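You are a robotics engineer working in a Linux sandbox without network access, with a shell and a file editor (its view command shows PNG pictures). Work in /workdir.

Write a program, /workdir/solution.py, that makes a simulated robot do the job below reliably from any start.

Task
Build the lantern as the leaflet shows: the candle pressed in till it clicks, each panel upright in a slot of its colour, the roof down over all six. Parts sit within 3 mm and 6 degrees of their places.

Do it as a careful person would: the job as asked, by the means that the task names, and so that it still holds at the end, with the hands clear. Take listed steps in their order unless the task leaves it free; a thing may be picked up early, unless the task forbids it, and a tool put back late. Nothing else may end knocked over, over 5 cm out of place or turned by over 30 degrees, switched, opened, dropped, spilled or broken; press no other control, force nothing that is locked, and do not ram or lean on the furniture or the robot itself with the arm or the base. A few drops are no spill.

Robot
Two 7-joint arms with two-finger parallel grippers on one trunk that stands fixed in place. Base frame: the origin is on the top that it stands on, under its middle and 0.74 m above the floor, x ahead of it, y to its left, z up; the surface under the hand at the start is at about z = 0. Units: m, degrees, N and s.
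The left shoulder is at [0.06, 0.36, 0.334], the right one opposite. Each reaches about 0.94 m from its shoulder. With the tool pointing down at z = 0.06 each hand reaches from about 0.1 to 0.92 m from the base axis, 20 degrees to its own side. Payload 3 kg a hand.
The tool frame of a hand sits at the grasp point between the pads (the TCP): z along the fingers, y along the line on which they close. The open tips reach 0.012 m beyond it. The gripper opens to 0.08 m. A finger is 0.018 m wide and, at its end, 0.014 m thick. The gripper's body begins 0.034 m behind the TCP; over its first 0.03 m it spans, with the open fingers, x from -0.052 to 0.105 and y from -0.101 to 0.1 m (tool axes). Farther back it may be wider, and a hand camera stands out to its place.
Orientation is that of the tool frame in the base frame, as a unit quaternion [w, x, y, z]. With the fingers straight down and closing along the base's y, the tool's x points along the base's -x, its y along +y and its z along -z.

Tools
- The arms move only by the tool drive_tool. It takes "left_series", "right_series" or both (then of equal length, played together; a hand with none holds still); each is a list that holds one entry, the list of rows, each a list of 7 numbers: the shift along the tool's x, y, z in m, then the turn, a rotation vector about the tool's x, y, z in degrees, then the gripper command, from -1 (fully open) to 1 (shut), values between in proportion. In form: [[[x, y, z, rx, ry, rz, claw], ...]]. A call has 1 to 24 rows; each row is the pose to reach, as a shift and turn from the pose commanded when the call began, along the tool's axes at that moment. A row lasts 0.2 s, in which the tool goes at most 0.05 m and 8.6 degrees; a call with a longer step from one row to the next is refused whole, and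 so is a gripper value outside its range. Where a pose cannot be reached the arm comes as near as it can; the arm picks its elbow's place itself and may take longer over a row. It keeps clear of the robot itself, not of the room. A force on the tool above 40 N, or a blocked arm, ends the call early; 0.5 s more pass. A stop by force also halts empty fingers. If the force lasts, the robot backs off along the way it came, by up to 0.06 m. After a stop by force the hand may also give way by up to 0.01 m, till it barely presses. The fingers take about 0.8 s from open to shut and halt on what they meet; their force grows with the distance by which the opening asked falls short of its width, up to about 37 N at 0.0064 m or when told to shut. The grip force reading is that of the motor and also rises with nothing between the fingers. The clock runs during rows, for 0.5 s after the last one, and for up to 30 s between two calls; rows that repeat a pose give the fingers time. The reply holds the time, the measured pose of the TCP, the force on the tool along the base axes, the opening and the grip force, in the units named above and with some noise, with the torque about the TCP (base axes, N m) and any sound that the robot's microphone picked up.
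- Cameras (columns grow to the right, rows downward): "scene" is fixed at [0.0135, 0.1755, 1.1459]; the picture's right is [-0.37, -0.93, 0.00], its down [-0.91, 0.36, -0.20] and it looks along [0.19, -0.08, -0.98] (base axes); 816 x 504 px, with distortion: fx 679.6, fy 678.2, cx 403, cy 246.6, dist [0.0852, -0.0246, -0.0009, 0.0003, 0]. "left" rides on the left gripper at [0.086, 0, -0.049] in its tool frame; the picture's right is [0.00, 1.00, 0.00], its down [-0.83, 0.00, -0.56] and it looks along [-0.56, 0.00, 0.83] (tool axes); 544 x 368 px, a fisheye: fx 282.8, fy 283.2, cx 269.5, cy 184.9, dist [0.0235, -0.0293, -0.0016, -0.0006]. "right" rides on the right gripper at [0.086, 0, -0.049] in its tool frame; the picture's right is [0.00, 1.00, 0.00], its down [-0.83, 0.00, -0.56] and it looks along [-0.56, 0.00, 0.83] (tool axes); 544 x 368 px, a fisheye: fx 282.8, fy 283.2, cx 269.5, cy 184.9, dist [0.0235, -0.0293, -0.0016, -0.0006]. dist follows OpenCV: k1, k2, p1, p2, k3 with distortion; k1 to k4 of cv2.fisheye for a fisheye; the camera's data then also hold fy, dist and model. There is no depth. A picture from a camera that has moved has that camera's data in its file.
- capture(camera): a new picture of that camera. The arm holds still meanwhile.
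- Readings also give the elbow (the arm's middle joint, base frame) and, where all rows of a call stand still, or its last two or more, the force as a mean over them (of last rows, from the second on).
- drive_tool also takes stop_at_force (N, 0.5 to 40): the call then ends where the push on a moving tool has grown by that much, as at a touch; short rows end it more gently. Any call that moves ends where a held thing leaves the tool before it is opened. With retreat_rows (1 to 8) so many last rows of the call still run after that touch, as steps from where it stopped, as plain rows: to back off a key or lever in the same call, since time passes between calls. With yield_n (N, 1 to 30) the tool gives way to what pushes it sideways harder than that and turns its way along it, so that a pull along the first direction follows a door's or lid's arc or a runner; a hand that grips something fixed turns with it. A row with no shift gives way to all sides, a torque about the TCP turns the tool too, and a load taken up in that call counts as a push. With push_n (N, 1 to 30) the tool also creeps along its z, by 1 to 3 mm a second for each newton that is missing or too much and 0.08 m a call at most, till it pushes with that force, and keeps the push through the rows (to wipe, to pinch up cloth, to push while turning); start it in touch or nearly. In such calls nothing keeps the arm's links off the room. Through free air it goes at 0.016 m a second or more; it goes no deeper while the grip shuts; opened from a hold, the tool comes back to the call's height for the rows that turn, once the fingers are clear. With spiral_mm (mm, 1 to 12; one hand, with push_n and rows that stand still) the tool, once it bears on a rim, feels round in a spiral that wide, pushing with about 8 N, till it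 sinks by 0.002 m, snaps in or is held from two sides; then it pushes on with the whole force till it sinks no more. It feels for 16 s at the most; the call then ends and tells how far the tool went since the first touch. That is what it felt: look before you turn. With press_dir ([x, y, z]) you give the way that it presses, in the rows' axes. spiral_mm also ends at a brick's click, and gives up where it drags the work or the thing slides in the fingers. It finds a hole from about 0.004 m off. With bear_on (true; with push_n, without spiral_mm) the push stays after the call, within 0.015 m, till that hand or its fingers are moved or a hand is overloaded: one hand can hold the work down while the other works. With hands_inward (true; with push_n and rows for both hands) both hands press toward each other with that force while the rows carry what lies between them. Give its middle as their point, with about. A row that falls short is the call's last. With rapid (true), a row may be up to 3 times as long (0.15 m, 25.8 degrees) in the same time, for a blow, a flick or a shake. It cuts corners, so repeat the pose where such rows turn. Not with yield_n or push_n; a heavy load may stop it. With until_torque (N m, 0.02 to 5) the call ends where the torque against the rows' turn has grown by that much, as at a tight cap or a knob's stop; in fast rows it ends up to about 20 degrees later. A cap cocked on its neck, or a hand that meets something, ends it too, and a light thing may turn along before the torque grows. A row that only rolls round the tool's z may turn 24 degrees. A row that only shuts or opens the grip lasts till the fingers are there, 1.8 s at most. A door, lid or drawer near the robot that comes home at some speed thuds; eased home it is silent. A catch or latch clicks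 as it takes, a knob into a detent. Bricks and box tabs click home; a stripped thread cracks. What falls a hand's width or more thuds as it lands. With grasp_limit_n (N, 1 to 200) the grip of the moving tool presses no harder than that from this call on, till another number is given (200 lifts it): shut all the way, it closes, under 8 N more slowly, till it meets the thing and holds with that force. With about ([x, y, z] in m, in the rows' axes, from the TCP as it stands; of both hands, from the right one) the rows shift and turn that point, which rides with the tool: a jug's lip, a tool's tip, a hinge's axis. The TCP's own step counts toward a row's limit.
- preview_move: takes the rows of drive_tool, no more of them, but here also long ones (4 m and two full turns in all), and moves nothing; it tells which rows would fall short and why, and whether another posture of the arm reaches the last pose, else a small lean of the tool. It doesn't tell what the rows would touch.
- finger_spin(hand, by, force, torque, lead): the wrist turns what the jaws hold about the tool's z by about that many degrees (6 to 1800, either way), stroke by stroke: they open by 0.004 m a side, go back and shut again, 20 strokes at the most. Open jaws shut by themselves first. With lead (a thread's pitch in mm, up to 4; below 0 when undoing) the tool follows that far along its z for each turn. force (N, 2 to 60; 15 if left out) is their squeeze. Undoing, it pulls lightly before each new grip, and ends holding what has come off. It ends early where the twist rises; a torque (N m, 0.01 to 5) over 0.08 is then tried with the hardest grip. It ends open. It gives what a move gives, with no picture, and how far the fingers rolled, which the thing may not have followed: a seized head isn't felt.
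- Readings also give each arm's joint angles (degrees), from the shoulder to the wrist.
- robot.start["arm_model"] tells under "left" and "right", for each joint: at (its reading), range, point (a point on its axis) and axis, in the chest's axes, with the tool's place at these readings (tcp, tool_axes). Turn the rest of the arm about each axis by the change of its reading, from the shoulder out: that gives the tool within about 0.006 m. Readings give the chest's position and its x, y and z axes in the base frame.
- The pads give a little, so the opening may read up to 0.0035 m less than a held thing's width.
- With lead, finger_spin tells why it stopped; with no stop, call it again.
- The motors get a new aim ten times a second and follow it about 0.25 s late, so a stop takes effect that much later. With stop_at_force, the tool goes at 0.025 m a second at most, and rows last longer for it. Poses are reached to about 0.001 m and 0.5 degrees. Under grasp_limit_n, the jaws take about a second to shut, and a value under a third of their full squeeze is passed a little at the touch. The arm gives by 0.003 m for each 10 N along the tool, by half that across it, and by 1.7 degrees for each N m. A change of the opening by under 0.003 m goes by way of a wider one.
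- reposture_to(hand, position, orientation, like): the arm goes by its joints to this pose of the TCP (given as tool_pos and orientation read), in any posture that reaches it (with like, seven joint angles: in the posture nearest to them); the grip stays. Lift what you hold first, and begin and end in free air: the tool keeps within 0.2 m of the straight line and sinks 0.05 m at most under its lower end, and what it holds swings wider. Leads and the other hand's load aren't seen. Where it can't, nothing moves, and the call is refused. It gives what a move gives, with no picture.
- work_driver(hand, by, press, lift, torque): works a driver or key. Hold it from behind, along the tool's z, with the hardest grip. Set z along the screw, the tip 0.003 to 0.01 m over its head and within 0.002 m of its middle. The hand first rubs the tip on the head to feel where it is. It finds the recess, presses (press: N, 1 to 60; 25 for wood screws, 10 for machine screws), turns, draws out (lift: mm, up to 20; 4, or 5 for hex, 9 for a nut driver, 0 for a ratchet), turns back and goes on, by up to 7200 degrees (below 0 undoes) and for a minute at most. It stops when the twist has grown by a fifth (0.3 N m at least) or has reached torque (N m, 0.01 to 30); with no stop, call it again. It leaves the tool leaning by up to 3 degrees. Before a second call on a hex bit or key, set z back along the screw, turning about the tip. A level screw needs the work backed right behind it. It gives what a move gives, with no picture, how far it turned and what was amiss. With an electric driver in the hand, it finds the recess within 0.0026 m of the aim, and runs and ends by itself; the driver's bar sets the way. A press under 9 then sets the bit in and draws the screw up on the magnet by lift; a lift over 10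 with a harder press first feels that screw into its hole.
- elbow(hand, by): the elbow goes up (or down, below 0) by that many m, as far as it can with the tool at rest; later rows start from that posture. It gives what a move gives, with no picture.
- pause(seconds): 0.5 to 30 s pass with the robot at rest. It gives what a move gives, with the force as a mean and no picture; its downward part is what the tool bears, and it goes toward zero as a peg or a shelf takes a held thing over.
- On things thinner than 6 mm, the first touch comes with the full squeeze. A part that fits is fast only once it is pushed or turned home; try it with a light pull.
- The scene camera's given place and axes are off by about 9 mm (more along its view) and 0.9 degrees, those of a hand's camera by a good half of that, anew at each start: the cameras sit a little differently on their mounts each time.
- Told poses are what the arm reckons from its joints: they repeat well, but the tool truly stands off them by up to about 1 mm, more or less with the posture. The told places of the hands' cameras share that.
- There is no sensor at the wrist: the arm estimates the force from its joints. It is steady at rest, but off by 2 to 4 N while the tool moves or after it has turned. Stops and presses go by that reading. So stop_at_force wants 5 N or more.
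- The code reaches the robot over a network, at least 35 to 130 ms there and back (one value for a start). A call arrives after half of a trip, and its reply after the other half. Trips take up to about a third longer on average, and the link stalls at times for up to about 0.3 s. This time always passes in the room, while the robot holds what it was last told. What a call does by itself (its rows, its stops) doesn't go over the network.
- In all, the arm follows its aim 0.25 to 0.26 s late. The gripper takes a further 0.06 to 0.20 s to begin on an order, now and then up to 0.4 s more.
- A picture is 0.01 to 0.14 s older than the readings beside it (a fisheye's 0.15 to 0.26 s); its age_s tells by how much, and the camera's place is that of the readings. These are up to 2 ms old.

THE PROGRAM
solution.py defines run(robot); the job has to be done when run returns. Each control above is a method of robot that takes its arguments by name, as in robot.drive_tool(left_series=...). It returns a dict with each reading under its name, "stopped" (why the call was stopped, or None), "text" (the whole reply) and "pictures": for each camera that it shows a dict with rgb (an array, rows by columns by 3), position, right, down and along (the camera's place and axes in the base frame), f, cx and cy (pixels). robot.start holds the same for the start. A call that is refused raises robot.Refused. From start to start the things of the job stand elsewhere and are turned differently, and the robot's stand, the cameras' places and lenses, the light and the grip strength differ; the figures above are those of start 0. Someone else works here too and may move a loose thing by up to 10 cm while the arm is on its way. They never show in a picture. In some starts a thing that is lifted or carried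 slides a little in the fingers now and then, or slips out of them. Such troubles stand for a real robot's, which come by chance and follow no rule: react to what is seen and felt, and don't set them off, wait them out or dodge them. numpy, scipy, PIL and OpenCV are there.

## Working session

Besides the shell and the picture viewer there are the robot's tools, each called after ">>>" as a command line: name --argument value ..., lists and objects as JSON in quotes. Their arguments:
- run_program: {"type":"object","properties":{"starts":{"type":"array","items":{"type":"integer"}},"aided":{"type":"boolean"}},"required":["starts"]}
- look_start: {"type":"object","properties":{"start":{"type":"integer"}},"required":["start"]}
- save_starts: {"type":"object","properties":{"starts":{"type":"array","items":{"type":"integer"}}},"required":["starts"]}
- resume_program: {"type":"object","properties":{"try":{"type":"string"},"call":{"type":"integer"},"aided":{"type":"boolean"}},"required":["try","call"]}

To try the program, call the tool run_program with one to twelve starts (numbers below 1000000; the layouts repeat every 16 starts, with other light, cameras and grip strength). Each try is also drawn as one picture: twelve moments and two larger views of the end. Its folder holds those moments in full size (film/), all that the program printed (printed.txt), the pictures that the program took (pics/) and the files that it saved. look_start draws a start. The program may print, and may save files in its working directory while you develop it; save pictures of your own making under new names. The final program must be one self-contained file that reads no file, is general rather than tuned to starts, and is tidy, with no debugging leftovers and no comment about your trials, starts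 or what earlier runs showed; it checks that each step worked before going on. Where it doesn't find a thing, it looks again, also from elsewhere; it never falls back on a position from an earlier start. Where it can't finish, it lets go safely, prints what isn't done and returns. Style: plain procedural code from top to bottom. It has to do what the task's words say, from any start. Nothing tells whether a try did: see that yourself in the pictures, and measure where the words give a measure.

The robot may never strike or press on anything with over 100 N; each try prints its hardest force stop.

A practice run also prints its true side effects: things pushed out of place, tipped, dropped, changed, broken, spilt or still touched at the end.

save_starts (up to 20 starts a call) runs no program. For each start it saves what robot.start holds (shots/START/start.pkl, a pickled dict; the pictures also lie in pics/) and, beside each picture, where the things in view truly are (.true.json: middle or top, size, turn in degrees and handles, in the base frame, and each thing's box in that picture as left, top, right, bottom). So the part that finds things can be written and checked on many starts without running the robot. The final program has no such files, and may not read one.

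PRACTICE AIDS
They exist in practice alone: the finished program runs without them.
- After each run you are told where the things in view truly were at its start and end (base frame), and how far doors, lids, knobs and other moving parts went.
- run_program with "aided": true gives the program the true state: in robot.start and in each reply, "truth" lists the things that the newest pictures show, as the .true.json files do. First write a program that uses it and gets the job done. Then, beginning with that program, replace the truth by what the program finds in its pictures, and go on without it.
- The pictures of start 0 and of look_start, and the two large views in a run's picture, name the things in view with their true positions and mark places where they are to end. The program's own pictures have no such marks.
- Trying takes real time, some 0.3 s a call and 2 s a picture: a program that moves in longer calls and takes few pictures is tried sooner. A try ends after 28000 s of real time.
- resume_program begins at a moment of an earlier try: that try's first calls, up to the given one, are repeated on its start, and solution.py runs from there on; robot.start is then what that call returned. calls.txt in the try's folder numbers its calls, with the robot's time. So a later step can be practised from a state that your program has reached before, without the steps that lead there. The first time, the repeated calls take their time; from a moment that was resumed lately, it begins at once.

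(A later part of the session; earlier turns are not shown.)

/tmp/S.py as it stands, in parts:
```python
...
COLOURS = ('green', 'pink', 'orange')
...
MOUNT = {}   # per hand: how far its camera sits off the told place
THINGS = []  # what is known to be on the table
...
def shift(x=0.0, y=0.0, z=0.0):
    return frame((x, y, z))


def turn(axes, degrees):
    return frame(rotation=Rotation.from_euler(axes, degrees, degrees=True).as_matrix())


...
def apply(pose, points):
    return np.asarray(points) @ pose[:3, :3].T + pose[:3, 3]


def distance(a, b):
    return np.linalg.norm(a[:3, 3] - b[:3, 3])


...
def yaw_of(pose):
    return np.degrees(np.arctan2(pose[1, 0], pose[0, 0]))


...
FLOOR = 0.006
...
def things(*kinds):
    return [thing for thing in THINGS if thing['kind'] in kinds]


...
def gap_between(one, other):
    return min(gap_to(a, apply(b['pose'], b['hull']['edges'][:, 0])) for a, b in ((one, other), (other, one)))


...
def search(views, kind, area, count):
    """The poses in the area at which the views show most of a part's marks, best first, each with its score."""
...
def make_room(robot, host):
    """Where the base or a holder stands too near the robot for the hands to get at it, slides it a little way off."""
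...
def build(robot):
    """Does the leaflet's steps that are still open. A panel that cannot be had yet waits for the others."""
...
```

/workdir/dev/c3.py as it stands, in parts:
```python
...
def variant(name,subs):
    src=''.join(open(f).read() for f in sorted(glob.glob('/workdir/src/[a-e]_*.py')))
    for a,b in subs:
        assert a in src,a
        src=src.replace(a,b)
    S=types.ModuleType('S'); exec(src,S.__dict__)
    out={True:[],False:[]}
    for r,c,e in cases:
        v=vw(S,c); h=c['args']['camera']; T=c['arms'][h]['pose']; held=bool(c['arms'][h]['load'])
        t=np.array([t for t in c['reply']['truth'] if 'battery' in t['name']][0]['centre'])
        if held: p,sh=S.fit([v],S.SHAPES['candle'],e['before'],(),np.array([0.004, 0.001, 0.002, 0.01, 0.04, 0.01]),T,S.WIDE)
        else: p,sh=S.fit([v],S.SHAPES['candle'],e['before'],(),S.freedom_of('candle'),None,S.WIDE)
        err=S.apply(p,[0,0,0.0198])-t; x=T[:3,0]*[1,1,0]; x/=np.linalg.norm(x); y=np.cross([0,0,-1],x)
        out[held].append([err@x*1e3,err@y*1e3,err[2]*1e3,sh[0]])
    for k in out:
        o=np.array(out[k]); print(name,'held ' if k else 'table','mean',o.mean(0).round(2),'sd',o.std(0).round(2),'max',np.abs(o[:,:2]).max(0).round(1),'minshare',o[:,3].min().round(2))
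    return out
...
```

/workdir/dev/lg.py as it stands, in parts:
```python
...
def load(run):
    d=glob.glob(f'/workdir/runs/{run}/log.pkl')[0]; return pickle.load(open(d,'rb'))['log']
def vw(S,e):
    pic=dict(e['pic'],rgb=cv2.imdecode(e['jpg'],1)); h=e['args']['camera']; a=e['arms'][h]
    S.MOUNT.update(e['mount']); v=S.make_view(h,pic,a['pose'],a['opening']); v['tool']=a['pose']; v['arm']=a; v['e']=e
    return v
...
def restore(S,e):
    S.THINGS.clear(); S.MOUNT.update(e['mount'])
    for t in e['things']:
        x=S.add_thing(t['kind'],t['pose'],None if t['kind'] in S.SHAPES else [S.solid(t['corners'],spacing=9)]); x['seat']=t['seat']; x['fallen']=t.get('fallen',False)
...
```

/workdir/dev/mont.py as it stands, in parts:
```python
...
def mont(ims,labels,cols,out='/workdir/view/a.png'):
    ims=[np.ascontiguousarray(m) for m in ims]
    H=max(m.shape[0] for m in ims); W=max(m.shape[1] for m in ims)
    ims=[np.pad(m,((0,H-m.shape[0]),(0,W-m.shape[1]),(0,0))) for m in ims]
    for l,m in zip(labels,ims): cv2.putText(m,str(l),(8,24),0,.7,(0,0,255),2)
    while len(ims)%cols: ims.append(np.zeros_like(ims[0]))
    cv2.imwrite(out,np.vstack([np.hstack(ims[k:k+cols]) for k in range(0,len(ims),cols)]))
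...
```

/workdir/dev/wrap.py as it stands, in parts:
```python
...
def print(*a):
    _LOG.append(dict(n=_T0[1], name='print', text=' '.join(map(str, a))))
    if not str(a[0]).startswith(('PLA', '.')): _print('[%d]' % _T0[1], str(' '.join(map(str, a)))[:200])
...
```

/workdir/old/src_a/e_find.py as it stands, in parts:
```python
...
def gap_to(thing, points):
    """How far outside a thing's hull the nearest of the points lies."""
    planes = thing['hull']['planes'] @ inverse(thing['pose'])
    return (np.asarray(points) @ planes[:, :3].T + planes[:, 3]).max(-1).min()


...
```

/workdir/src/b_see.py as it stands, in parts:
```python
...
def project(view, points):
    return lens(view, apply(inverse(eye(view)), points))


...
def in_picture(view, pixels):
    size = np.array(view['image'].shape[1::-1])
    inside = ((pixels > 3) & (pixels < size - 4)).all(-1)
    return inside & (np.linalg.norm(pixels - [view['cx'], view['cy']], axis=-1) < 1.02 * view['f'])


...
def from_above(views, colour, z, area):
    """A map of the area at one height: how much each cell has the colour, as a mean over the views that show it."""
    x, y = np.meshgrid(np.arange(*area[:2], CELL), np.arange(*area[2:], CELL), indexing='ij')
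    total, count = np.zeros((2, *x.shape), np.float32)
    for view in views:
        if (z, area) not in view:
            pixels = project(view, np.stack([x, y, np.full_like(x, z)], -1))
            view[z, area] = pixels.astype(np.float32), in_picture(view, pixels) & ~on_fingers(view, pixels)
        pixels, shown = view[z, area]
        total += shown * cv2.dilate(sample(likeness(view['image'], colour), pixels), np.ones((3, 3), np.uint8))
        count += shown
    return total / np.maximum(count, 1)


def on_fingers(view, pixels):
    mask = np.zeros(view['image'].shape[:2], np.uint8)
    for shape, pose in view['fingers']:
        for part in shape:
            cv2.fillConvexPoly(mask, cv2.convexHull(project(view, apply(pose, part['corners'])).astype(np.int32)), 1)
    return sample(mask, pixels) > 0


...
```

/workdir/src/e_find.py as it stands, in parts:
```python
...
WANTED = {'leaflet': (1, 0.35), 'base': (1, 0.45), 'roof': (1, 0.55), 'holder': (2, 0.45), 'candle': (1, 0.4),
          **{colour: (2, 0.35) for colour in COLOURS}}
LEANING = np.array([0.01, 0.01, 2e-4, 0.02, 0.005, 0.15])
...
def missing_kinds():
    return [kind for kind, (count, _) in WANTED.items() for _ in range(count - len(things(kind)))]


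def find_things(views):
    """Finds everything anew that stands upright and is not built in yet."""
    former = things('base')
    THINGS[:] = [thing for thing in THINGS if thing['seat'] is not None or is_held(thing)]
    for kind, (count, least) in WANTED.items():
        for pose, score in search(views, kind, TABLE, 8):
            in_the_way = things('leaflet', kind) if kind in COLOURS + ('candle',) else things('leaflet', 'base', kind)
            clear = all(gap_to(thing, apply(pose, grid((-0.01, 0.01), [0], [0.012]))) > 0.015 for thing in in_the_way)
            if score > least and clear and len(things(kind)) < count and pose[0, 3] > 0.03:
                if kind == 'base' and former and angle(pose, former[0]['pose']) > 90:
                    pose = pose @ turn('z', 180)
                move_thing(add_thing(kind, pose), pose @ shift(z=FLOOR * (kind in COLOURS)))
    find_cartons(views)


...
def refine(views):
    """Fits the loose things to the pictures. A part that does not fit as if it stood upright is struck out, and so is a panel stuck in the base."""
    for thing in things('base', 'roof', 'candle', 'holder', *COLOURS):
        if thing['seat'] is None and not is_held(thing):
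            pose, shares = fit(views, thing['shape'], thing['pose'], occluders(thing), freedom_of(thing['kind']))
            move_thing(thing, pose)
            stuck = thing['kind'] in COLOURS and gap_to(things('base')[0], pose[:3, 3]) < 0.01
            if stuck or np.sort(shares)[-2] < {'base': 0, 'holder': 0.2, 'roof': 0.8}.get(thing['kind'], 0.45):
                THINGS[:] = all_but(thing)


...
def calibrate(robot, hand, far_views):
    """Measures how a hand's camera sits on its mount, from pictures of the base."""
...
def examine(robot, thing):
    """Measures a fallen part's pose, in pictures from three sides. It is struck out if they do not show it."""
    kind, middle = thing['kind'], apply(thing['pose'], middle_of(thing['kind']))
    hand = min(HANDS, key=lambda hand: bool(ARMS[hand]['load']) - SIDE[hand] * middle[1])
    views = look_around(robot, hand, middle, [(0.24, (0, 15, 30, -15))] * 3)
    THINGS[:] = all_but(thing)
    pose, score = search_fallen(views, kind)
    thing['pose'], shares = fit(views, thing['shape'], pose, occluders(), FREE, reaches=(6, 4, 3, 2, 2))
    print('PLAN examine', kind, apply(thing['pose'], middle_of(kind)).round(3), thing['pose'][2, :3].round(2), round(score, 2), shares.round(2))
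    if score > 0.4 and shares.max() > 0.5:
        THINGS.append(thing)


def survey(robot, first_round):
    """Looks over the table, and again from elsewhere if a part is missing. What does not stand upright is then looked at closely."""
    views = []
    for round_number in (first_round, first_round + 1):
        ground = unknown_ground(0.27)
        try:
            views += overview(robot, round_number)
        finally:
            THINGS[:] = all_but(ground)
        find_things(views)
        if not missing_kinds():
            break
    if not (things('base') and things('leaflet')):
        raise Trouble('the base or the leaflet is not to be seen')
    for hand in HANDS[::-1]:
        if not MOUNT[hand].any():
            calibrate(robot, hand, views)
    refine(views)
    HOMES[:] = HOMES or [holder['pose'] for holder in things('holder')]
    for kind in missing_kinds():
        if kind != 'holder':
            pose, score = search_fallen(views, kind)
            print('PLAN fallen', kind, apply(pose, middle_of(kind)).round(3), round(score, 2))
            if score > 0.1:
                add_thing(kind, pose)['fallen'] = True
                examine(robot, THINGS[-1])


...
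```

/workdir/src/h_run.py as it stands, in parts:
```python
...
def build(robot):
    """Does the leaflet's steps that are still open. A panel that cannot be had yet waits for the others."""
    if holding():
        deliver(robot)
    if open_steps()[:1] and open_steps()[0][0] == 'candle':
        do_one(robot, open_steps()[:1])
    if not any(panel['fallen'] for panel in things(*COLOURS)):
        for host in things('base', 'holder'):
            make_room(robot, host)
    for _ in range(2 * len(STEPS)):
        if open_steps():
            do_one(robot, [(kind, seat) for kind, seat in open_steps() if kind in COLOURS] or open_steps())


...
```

View /workdir/runs/028_start112/film.png

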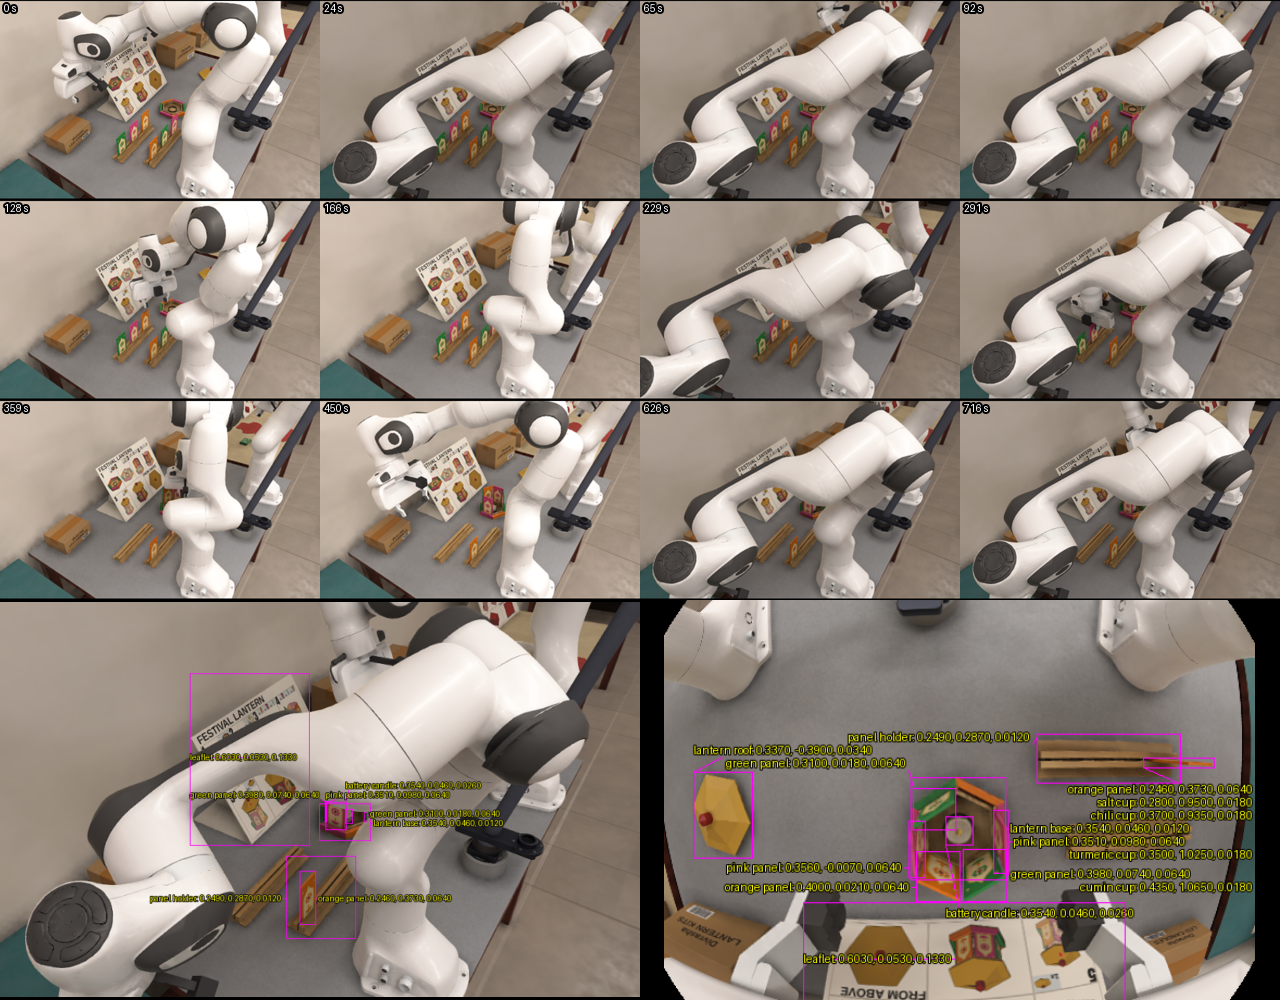

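```bash
cd /workdir/dev; for r in 028_start112 028_start114 028_start116; do echo == $r; python lg.py $r 0 80 | grep -E "fit|>>" | cut -c1-200 | head -16; done
```

```text
== 028_start112
59    fit ['base'] [354.9  44.6  -0. ] 1.9 d [ 0.9  2.6 -0. ] [ 0.  -0.   1.9] [0.66 0.54 0.78 0.68 0.73 0.8  0.62 0.81 0.67]
72    fit ['base'] [355.3  44.7  -0. ] 2.0 d [ 0.4  0.1 -0. ] [-0.  -0.   0.1] [0.64 0.58 0.78 0.76 0.66 0.69 0.75 0.79 0.79]
72    fit ['base'] [355.   44.6  -0. ] 2.0 d [-0.2 -0.1 -0. ] [ 0.  -0.   0.1] [0.76 0.68 0.68 0.66 0.73 0.78 0.75 0.79 0.8  0.61 0.81 0.66]
72    fit ['roof'] [ 337.4 -389.4   -0. ] 20.1 d [ 1.5  0.2 -0. ] [-0.   0.   2.1] [0.   0.93 0.97 1.   0.98 1.   0.   1.   0.99 1.   1.   0.96]
72    fit ['holder'] [376.8 340.2  -0. ] 91.5 d [ 2.1 -0.9 -0. ] [ 0.  -0.  -1.5] [0.54 0.62 0.48 0.6  0.61 0.44 0.52 0.66 0.41 0.   0.53 0.43]
72    fit ['holder'] [250.4 286.9   0. ] 91.4 d [1.1 3.5 0. ] [ 0.  -0.  -1.6] [0.6  0.51 0.39 0.57 0.56 0.42 0.56 0.55 0.57 0.   0.66 0.59]
72    fit ['candle'] [ 157.7 -108.1   -0. ] 0.0 d [ 1.7  3.9 -0. ] [-0.  0.  0.] [0.64 0.74 0.68 0.71 0.66 1.   0.   0.84 0.74 0.78 0.76 0.76]
72    fit ['green'] [375.7 425.9   6. ] 91.6 d [-6.1  0.3 -0. ] [-0.6 -0.   1.6] [0.89 0.39 0.6  0.   0.   0.47 0.75 0.46 0.41 0.   0.   0.54]
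72    fit ['pink'] [376.  340.3   6.1] 91.8 d [-12.9   6.1   0.1] [ 0.7  0.  -7.2] [0.72 0.46 0.68 0.   0.43 0.6  0.67 0.41 0.52 0.   0.   0.56]
72    fit ['pink'] [252.9 201.1   6.1] 91.6 d [-2.9 -2.9  0.1] [-0.  -0.   1.6] [0.44 0.57 0.67 0.   0.47 0.7  0.44 0.52 0.47 0.   0.31 0.8 ]
72    fit ['orange'] [379.3 255.    6. ] 91.4 d [-9.   2.7  0. ] [ 0.1 -0.   1.4] [0.57 0.71 0.91 0.   0.61 0.79 0.52 0.9  0.69 0.   0.49 0.84]
72    fit ['orange'] [248.5 372.7   6. ] 91.5 d [-5.3 -0.5  0. ] [-0.2  0.1  1.5] [0.87 0.63 0.48 0.   0.59 0.48 0.57 0.68 0.   0.   0.61 0.02]
72    >> PLAN fallen green [0.249 0.286 0.066] 0.22
== 028_start114
61    fit ['base'] [247.4  -3.3  -0. ] 75.8 d [ 4.5  1.6 -0. ] [ 0.  -0.  -2.2] [0.55 0.55 0.7  0.6  0.57 0.75 0.54 0.69 0.71]
74    fit ['base'] [246.2  -3.   -0. ] 75.8 d [-0.   1.2  0. ] [-0.  0. -0.] [0.55 0.66 0.49 0.61 0.71 0.75 0.68 0.76 0.59]
74    fit ['base'] [246.7  -3.1  -0. ] 75.7 d [ 0.1 -0.5 -0. ] [ 0.  0. -0.] [0.62 0.71 0.75 0.6  0.59 0.77 0.7  0.71 0.62 0.52 0.75 0.71]
74    fit ['roof'] [ 178.3 -229.7   -0. ] 2.0 d [-1.7  2.3 -0. ] [-0.  0.  2.] [1.   0.98 0.99 0.99 1.   1.   0.   0.93 0.97 0.99 1.   1.  ]
74    fit ['holder'] [387.8 257.9  -0. ] 90.4 d [11.9  2.2 -0. ] [-0.  -0.   0.4] [0.54 0.57 0.46 0.57 0.59 0.35 0.52 0.63 0.47 0.07 0.52 0.35]
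74    fit ['holder'] [281.  251.2   0. ] 87.0 d [9.  5.4 0. ] [-0. -0. -0.] [0.52 0.47 0.4  0.53 0.47 0.39 0.65 0.48 0.55 0.   0.57 0.5 ]
74    fit ['candle'] [394.6   9.6   0. ] -0.0 d [0.6 5.6 0. ] [ 0. -0. -0.] [0.81 0.82 0.89 0.78 0.82 0.95 0.57 0.84 0.95 0.69 0.82 0.76]
74    fit ['green'] [387.5 344.1   6. ] 90.2 d [ 6.1  0.5 -0. ] [-0.1 -0.1  0.2] [0.77 0.39 0.69 0.   0.29 0.53 0.76 0.68 0.53 0.   0.   0.59]
74    fit ['pink'] [387.6 258.4   6.1] 90.3 d [4.4 2.4 0.1] [ 0.3 -0.1  0.3] [0.7  0.71 0.78 0.   0.4  0.71 0.69 0.86 0.51 0.   0.32 0.71]
74    fit ['orange'] [387.8 171.9   6. ] 90.1 d [3.9 2.2 0. ] [0.4 0.1 0.1] [0.47 0.82 1.   0.   0.51 0.8  0.46 0.87 0.84 0.   0.36 0.97]
74    fit ['orange'] [ 607.8 -662.3    6. ] 125.1 d [ 3.8  2.4 -0. ] [-0.1  0.  -0.9] [0.   0.   0.   0.   0.   0.03 0.   0.   0.   0.   0.   0.  ]
74    >> PLAN fallen green [0.28  0.252 0.068] 0.19
== 028_start116
62    fit ['base'] [186.   54.9  -0. ] 99.0 d [-3.1  0.4 -0. ] [-0. -0.  3.] [0.59 0.69 0.76 0.65 0.75 0.58 0.7  0.79 0.72]
75    fit ['base'] [185.2  54.4  -0. ] 99.0 d [-0.3  0.8  0. ] [-0.  0. -0.] [0.56 0.67 0.73 0.65 0.63 0.61 0.6  0.65 0.73]
75    fit ['base'] [185.6  54.6   0. ] 98.9 d [ 0.1 -0.5  0. ] [-0.  -0.  -0.1] [0.64 0.61 0.62 0.65 0.73 0.58 0.61 0.62 0.71 0.7  0.74 0.67]
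75    fit ['roof'] [ 312.2 -322.     0. ] 33.1 d [-0.4 -9.   0. ] [ 0.  -0.   3.1] [0.   0.99 0.96 1.   1.   1.   0.   0.95 0.99 1.   1.   1.  ]
75    fit ['holder'] [415.4 226.8   0. ] 101.4 d [-2.4 -5.1  0. ] [ 0.   0.  -0.6] [0.53 0.53 0.46 0.45 0.38 0.48 0.64 0.51 0.42 0.67 0.32 0.38]
75    fit ['holder'] [266.9 298.   -0. ] 65.5 d [ 0.4 -0.9 -0. ] [ 0.   0.  -0.5] [0.59 0.51 0.62 0.72 0.46 0.5  0.46 0.51 0.5  0.   0.45 0.53]
75    fit ['candle'] [416.5 -58.5   0. ] 0.0 d [ 4.5 -4.5  0. ] [ 0. -0.  0.] [0.74 0.68 0.89 0.84 1.   0.92 0.74 0.92 0.95 0.77 0.89 0.89]
75    fit ['green'] [398.7 311.4   6. ] 101.1 d [3.9 2.7 0. ] [-0.2  0.   2.1] [0.72 0.54 0.74 0.   0.47 0.75 0.52 0.82 0.68 0.   0.06 0.74]
75    fit ['pink'] [414.7 227.    6.1] 101.4 d [3.5 2.8 0.1] [ 0.5 -0.   2.4] [0.62 0.68 0.86 0.   0.66 0.76 0.46 0.86 0.69 0.   0.6  0.59]
75    fit ['pink'] [230.9 220.4   6.1] 65.7 d [ -0.9 -10.5   0.1] [ 0.2 -0.   2.7] [0.45 0.62 0.79 0.   0.48 0.63 0.52 0.57 0.48 0.   0.39 0.71]
75    fit ['orange'] [431.8 142.4   6. ] 101.4 d [ 0.4 -1.8  0. ] [ 0.5 -0.  11.4] [0.1  0.92 0.94 0.27 0.75 1.   0.32 0.86 0.96 0.   0.62 1.  ]
75    fit ['orange'] [302.1 375.7   6. ] 66.6 d [ 1.6  5.2 -0. ] [ 0.1 -0.   3.6] [0.56 0.55 0.02 0.   0.69 0.46 0.54 0.68 0.62 0.   0.47 0.69]
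75    >> PLAN fallen green [0.268 0.297 0.066] 0.21
```

```bash
cd /workdir/dev; cat > s1.py <<'E'
from lg import *
S=build('abcde')
import sys
for d in sorted(glob.glob('/workdir/runs/0[2-9][2-9]_start1*/log.pkl')):
    r=d.split('/')[-2]; L=load(r); C=[e for e in L if e['name']=='capture']
    if len(C)<20: continue
    V=[vw(S,e) for e in C[:6]]; S.MOUNT.update(left=np.zeros(6),right=np.zeros(6))
    print(r,' | '.join(' '.join('%.2f(%.2f,%.2f)'%(s,p[0,3],p[1,3]) if i<3 else '%.2f'%s for i,(p,s) in enumerate(S.search(V,c,S.TABLE,3))) for c in S.COLOURS))
L=load('028_start114'); C=[e for e in L if e['name']=='capture'][:6]
mont([np.clip(vw(S,e)['image'],0,255).astype(np.uint8)[:,:,::-1] for e in C],range(6),3)
E
python s1.py
```

```text
022_start100 0.62(0.40,0.31) 0.52(0.26,0.29) 0.32(0.39,0.27) | 0.65(0.42,0.22) 0.59(0.23,0.21) 0.40(0.63,0.16) | 0.71(0.43,0.14) 0.53(0.30,0.37) 0.43(0.62,-0.67)
022_start101 0.56(0.14,0.15) 0.50(0.39,0.19) 0.26(0.65,-0.13) | 0.58(0.11,0.06) 0.56(0.37,0.10) 0.25(0.60,-0.05) | 0.65(0.17,0.23) 0.63(0.35,0.01) 0.43(0.63,-0.52)
022_start102 0.59(0.38,0.20) 0.57(0.25,0.12) 0.28(0.37,0.16) | 0.59(0.38,0.11) 0.48(0.29,0.04) 0.25(0.37,-0.18) | 0.61(0.22,0.19) 0.54(0.38,0.03) 0.29(0.51,-0.18)
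022_start103 0.56(0.19,0.11) 0.49(0.37,0.22) 0.26(0.38,0.27) | 0.66(0.17,0.03) 0.59(0.37,0.14) 0.30(0.17,-0.01) | 0.65(0.21,0.20) 0.53(0.37,0.05) 0.34(0.22,0.15)
022_start104 0.44(0.23,0.12) 0.38(0.34,0.25) 0.27(0.64,0.10) | 0.44(0.35,0.17) 0.41(0.62,-0.23) 0.37(0.25,0.04) | 0.64(0.22,0.21) 0.48(0.36,0.10) 0.44(0.62,-0.25)
022_start105 0.48(0.35,0.26) 0.40(0.17,0.11) 0.24(0.12,-0.17) | 0.59(0.38,0.18) 0.41(0.17,0.02) 0.25(0.19,-0.11) | 0.62(0.40,0.09) 0.54(0.17,0.19) 0.44(0.61,-0.72)
023_start101 0.76(0.32,-0.24) 0.55(0.17,0.13) 0.29(0.32,-0.28) | 0.54(0.35,-0.19) 0.51(0.24,-0.19) 0.27(0.23,-0.14) | 0.82(0.27,-0.24) 0.74(0.32,-0.15) 0.40(0.62,-0.52)
024_start106 0.42(0.26,0.29) 0.37(0.38,0.37) 0.35(0.65,0.24) | 0.55(0.61,0.20) 0.49(0.29,0.21) 0.47(0.38,0.28) | 0.65(0.38,0.19) 0.50(0.24,0.37) 0.45(0.63,-0.71)
024_start107 0.60(0.40,0.30) 0.54(0.28,0.16) 0.27(0.28,0.12) | 0.63(0.40,0.21) 0.59(0.25,0.08) 0.43(0.65,0.11) | 0.70(0.39,0.12) 0.64(0.31,0.24) 0.40(0.31,0.20)
024_start108 0.41(0.17,0.07) 0.37(0.39,0.21) 0.24(0.22,-0.16) | 0.43(0.38,0.12) 0.40(0.20,-0.01) 0.34(0.62,-0.05) | 0.47(0.14,0.15) 0.45(0.38,0.04) 0.30(0.52,-0.20)
024_start109 0.60(0.39,0.16) 0.58(0.27,0.15) 0.26(0.41,0.12) | 0.62(0.41,0.08) 0.60(0.27,0.06) 0.28(0.40,-0.17) | 0.61(0.42,-0.01) 0.56(0.27,0.23) 0.36(0.26,0.19)
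024_start110 0.61(0.42,0.16) 0.56(0.23,0.16) 0.30(0.41,0.11) | 0.59(0.44,0.07) 0.57(0.24,0.07) 0.31(0.64,-0.01) | 0.57(0.21,0.24) 0.49(0.45,-0.02) 0.30(0.53,-0.17)
024_start111 0.60(0.13,0.01) 0.59(0.26,0.19) 0.29(0.65,-0.15) | 0.67(0.29,0.10) 0.62(0.15,-0.08) 0.34(0.29,0.15) | 0.68(0.32,0.02) 0.58(0.11,0.09) 0.42(0.58,0.31)
028_start112 0.39(0.38,0.44) 0.36(0.25,0.29) 0.23(0.39,0.48) | 0.43(0.25,0.21) 0.41(0.38,0.35) 0.33(0.65,0.25) | 0.57(0.38,0.26) 0.50(0.25,0.38) 0.42(0.61,-0.66)
028_start113 0.48(0.13,0.10) 0.38(0.29,0.26) 0.23(0.30,0.30) | 0.50(0.13,0.01) 0.40(0.29,0.17) 0.33(0.61,0.02) | 0.64(0.13,0.19) 0.54(0.30,0.08) 0.30(0.14,0.14)
028_start114 0.39(0.39,0.34) 0.31(0.28,0.25) 0.31(0.65,0.24) | 0.50(0.39,0.25) 0.33(0.27,0.16) 0.28(0.56,0.29) | 0.64(0.39,0.17) 0.43(0.28,0.33) 0.40(0.60,-0.67)
028_start115 0.53(0.43,0.21) 0.50(0.21,0.09) 0.25(0.46,0.25) | 0.65(0.39,0.14) 0.54(0.21,0.00) 0.38(0.63,0.02) | 0.65(0.35,0.06) 0.59(0.22,0.17) 0.31(0.64,-0.02)
028_start116 0.46(0.40,0.31) 0.30(0.26,0.31) 0.24(0.41,0.35) | 0.50(0.42,0.22) 0.38(0.22,0.23) 0.37(0.64,0.17) | 0.59(0.43,0.14) 0.40(0.59,-0.64) 0.32(0.61,0.37)
028_start117 0.56(0.13,0.14) 0.51(0.39,0.18) 0.28(0.66,-0.14) | 0.64(0.10,0.06) 0.54(0.37,0.10) 0.30(0.10,0.01) | 0.75(0.17,0.22) 0.63(0.35,0.01) 0.36(0.59,0.31)
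```

View /workdir/view/a.png

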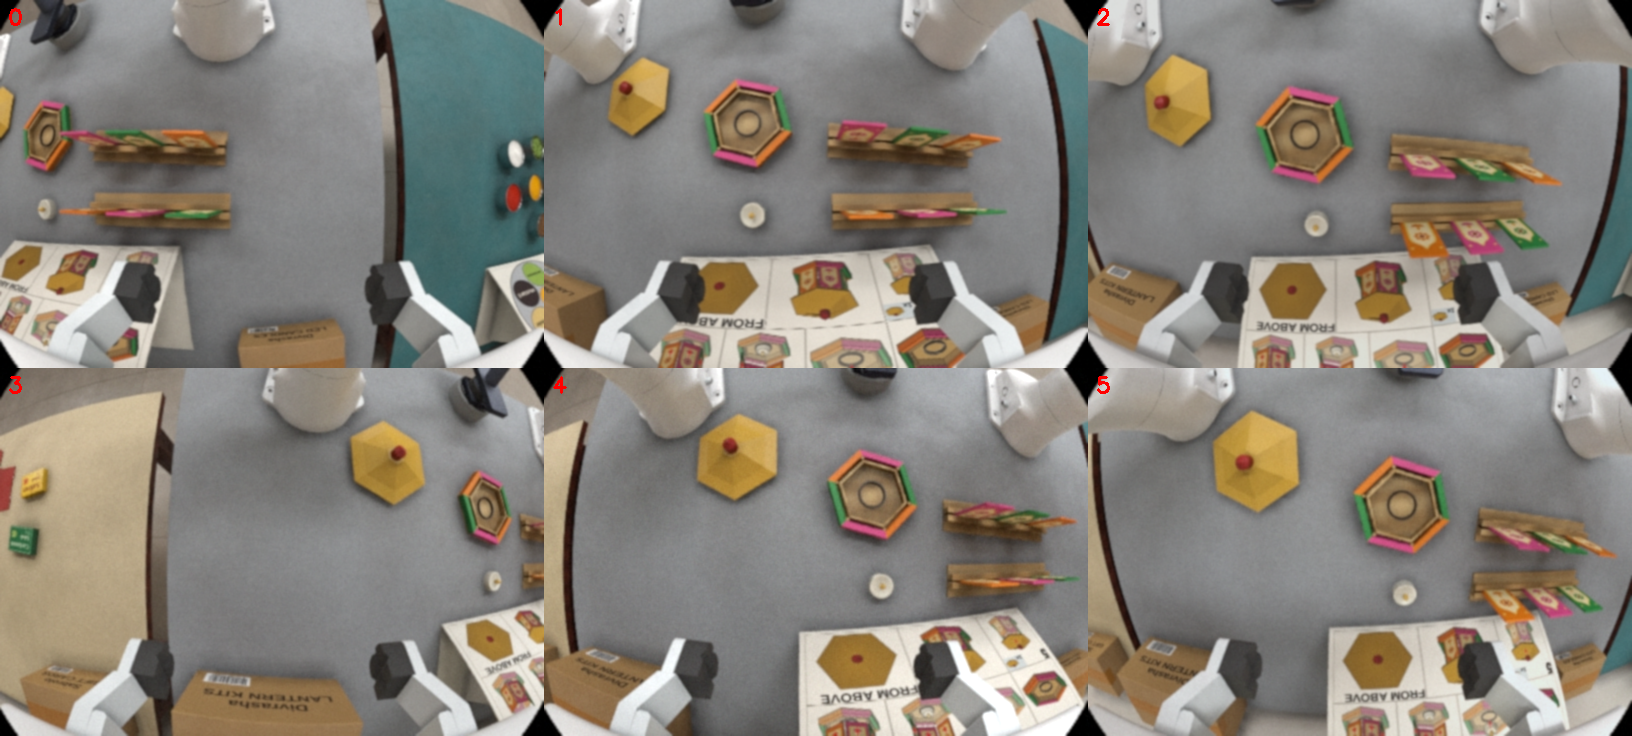

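```bash
cd /workdir; python - <<'E'
def sub(f,a,b):
    p='/workdir/src/'+f; s=open(p).read(); assert s.count(a)==1,(f,a,s.count(a)); open(p,'w').write(s.replace(a,b))
sub('e_find.py','''**{colour: (2, 0.35) for colour in COLOURS}}''','''**{colour: (2, 0.25) for colour in COLOURS}}''')
sub('e_find.py','''def find_things(views):
    """Finds everything anew that stands upright and is not built in yet."""
    former = things('base')
''','''def in_holder(pose):
    return any(gap_to(holder, apply(pose, [0, 0, 0.004])) < 0.004 for holder in things('holder'))


def find_things(views):
    """Finds everything anew that stands upright and is not built in yet."""
    former = things('base')
''')
sub('e_find.py','''            if score > least and clear and len(things(kind)) < count and pose[0, 3] > 0.03:''','''            if score > least and clear and len(things(kind)) < count and (in_holder(pose) if kind in COLOURS else pose[0, 3] > 0.03):''')
sub('e_find.py','''            calibrate(robot, hand, views)
    refine(views)''','''            calibrate(robot, hand, views)
            find_things(views)
    refine(views)''')
sub('e_find.py','''            stuck = thing['kind'] in COLOURS and gap_to(things('base')[0], pose[:3, 3]) < 0.01
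            if stuck or np.sort''','''            if np.sort''')
sub('e_find.py','''is struck out, and so is a panel stuck in the base."""''','''is struck out."""''')
sub('e_find.py','''    if score > 0.4 and shares.max() > 0.5:
        THINGS.append(thing)
''','''    if score > 0.4 and shares.max() > 0.5:
        THINGS.append(thing)
        if kind in COLOURS and thing['pose'][2, 2] > 0.99 and in_holder(thing['pose']):
            thing.update(pose=shift(*thing['pose'][:2, 3], FLOOR) @ turn('z', yaw_of(thing['pose'])), fallen=False)
''')
sub('b_see.py','''        if (z, area) not in view:
            pixels = project(view, np.stack([x, y, np.full_like(x, z)], -1))
            view[z, area] = pixels.astype(np.float32), in_picture(view, pixels) & ~on_fingers(view, pixels)
        pixels, shown = view[z, area]
''','''        key = (z, area, *MOUNT[view['hand']])
        if key not in view:
            pixels = project(view, np.stack([x, y, np.full_like(x, z)], -1))
            view[key] = pixels.astype(np.float32), in_picture(view, pixels) & ~on_fingers(view, pixels)
        pixels, shown = view[key]
''')
sub('h_run.py','''    if not any(panel['fallen'] for panel in things(*COLOURS)):
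        for host in things('base', 'holder'):
            make_room(robot, host)
''','''    for host in things('base', 'holder'):
        if not any(panel['fallen'] and gap_between(panel, host) < 0.005 for panel in things(*COLOURS)):
            make_room(robot, host)
''')
E
cd dev; cat > s2.py <<'E'
# replays every logged survey through find_things + refine
from lg import *
import time
S=build('abcde')
def surveys(L):
    C=[e for e in L if e['name']=='capture']; out=[]; cur=[]
    for e in C:
        if any(t['kind']=='unknown' for t in e['things']): cur.append(e)
        elif cur: out.append((cur,e)); cur=[]
    if cur: out.append((cur,cur[-1]))
    return out,C[-1]['mount']
def scores(V):
    o=[]
    for c in S.COLOURS:
        f=[(s,p) for p,s in S.search(V,c,S.TABLE,8) if S.in_holder(p)]
        keep=[]
        for s,p in f:
            if all(S.distance(p,q)>.055 for _,q in keep): keep.append((s,p))
        o.append(' '.join('%.2f'%s for s,_ in keep[:3]))
    return ' | '.join(o)
for d in sum((sorted(glob.glob(f'/workdir/runs/{a}*/log.pkl')) for a in sys.argv[1:]),[]):
    r=d.split('/')[-2]; L=load(r); SS,M=surveys(L)
    for cur,nxt in SS[:3]:
        cur=cur[:6]; V=[vw(S,e) for e in cur]; restore(S,cur[-1]); S.THINGS[:]=[t for t in S.THINGS if t['kind']!='unknown']; pre=''
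        if not cur[0]['mount']['left'].any():
            S.MOUNT.update(left=np.zeros(6),right=np.zeros(6)); S.find_things(V); pre='raw '+scores(V)+' '+str(S.missing_kinds())
        S.MOUNT.update(M); t=time.time(); S.find_things(V); t=time.time()-t; m=S.missing_kinds(); sc=scores(V); S.refine(V)
        print(r,cur[0]['n'],pre,'cal',sc,m,S.missing_kinds(),'%.1fs'%t,flush=True)
E
(OMP_NUM_THREADS=1 python s2.py 028 024 > /tmp/a1.txt 2>&1 & OMP_NUM_THREADS=1 python s2.py 022 020 > /tmp/a2.txt 2>&1; wait); cat /tmp/a1.txt /tmp/a2.txt
```

```text
028_start112 5 raw 0.39 0.36 | 0.43 0.41 | 0.57 0.50 ['leaflet'] cal 0.46 0.46 | 0.52 0.48 | 0.69 0.63 [] [] 3.8s
028_start112 262  cal  |  | 0.39 [] [] 3.7s
028_start113 6 raw 0.48 0.38 | 0.50 0.40 | 0.64 0.54 [] cal 0.66 0.58 | 0.68 0.60 | 0.81 0.72 [] [] 3.6s
028_start114 6 raw 0.39 0.31 | 0.50 0.33 | 0.64 0.43 [] cal 0.50 0.44 | 0.57 0.46 | 0.71 0.61 [] ['green'] 3.7s
028_start114 117  cal 0.56 0.26 | 0.60 0.36 | 0.72 0.38 [] ['green'] 3.6s
028_start114 358  cal  |  |  [] [] 3.5s
028_start115 5 raw 0.53 0.50 | 0.65 0.54 | 0.65 0.59 [] cal 0.56 0.54 | 0.67 0.59 | 0.72 0.69 [] [] 3.6s
028_start116 6 raw 0.46 0.30 | 0.50 0.38 | 0.59 0.29 [] cal 0.60 0.45 | 0.70 0.62 | 0.72 0.50 [] [] 3.5s
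028_start116 244  cal  | 0.59 |  [] [] 3.4s
028_start117 5 raw 0.56 0.51 | 0.64 0.54 | 0.75 0.63 [] cal 0.62 0.58 | 0.68 0.59 | 0.79 0.67 [] [] 3.5s
024_start106 4 raw 0.42 0.37 | 0.49 0.47 | 0.65 0.50 [] cal 0.47 0.47 | 0.54 0.53 | 0.70 0.50 [] ['orange'] 3.4s
024_start107 4 raw 0.60 0.54 | 0.63 0.59 | 0.70 0.64 [] cal 0.61 0.54 | 0.67 0.61 | 0.73 0.63 [] [] 3.4s
024_start107 32 raw 0.56 0.46 | 0.57 0.48 | 0.63 0.54 [] cal 0.67 0.49 | 0.66 0.55 | 0.73 0.58 [] [] 3.3s
024_start108 4 raw 0.41 0.37 | 0.43 0.40 | 0.47 0.45 [] cal 0.60 0.58 | 0.67 0.60 | 0.67 0.67 [] [] 3.5s
024_start109 4 raw 0.60 0.58 | 0.62 0.60 | 0.61 0.56 [] cal 0.69 0.61 | 0.65 0.59 | 0.70 0.66 [] [] 3.4s
024_start109 33 raw 0.54 0.41 | 0.58 0.44 | 0.66 0.47 [] cal 0.65 0.42 | 0.66 0.50 | 0.77 0.56 [] [] 3.6s
024_start110 4 raw 0.61 0.56 | 0.59 0.57 | 0.57 0.49 [] cal 0.71 0.60 | 0.67 0.58 | 0.72 0.70 [] [] 3.6s
024_start110 113  cal 0.66 0.47 | 0.55 | 0.65 ['pink'] ['pink'] 3.4s
024_start110 160  cal 0.67 0.58 | 0.56 | 0.75 ['pink'] ['pink'] 3.4s
024_start111 4 raw 0.60 0.59 | 0.67 0.62 | 0.68 0.58 [] cal 0.67 0.66 | 0.69 0.67 | 0.78 0.74 [] [] 3.4s
022_start100 4 raw 0.62 0.52 | 0.65 0.59 | 0.71 0.53 [] cal 0.67 0.54 | 0.72 0.64 | 0.78 0.56 [] [] 3.9s
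022_start101 5 raw 0.56 0.50 | 0.58 0.56 | 0.65 0.63 [] cal 0.70 0.67 | 0.73 0.65 | 0.79 0.71 [] [] 3.7s
022_start101 249  cal 0.63 |  |  ['pink'] ['pink'] 3.7s
022_start101 276  cal 0.64 |  |  ['pink'] ['pink'] 3.6s
022_start102 4 raw 0.59 0.57 | 0.59 0.48 | 0.61 0.54 [] cal 0.65 0.65 | 0.63 0.57 | 0.69 0.62 [] [] 3.4s
022_start103 5 raw 0.56 0.49 | 0.66 0.59 | 0.65 0.53 [] cal 0.54 0.52 | 0.61 0.59 | 0.65 0.58 [] [] 3.5s
022_start104 4 raw 0.44 0.38 | 0.44 0.37 | 0.64 0.48 [] cal 0.61 0.48 | 0.59 0.55 | 0.74 0.64 [] [] 3.5s
022_start105 4 raw 0.48 0.40 | 0.59 0.41 | 0.62 0.54 [] cal 0.59 0.54 | 0.69 0.58 | 0.74 0.63 [] [] 3.5s
020_start11 4 raw 0.51 0.41 | 0.62 0.53 | 0.68 0.55 [] cal 0.56 0.45 | 0.67 0.52 | 0.75 0.61 [] [] 3.5s
020_start11 147  cal 0.38 0.31 | 0.49 | 0.72 [] ['green', 'green'] 3.5s
020_start12 4 raw 0.56 0.38 | 0.60 0.44 | 0.64 0.55 [] cal 0.59 0.55 | 0.67 0.59 | 0.66 0.64 [] [] 3.5s
020_start12 118  cal 0.59 0.27 | 0.61 | 0.65 [] ['green'] 3.6s
020_start14 5 raw 0.54 0.52 | 0.51 0.49 | 0.67 0.57 [] cal 0.71 0.64 | 0.68 0.61 | 0.74 0.72 [] [] 3.2s
020_start14 153  cal 0.51 | 0.71 |  ['orange'] ['orange'] 3.4s
020_start14 238  cal 0.55 | 0.53 |  ['leaflet', 'orange'] ['leaflet', 'orange'] 3.3s
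020_start2 5 raw 0.44 0.42 | 0.54 0.47 | 0.69 0.55 [] cal 0.49 0.46 | 0.57 0.49 | 0.70 0.60 [] ['green'] 3.4s
020_start2 108  cal 0.56 | 0.61 0.39 | 0.73 ['orange'] ['orange'] 3.5s
020_start6 4 raw 0.55 0.55 | 0.58 0.49 | 0.63 0.58 [] cal 0.63 0.60 | 0.68 0.57 | 0.67 0.66 [] [] 3.6s
020_start6 108  cal 0.54 0.54 | 0.59 0.58 | 0.67 0.66 [] ['candle'] 3.6s
020_start6 199  cal 0.61 | 0.67 | 0.66 ['green'] ['green'] 3.6s
020_start7 4 raw 0.46 0.38 | 0.51 0.47 | 0.53 0.48 [] cal 0.59 0.55 | 0.65 0.65 | 0.70 0.62 [] [] 3.6s
020_start7 82  cal 0.58 0.53 | 0.61 0.57 | 0.68 ['orange'] ['orange'] 3.4s
020_start7 238  cal 0.60 | 0.60 |  [] [] 3.3s
```

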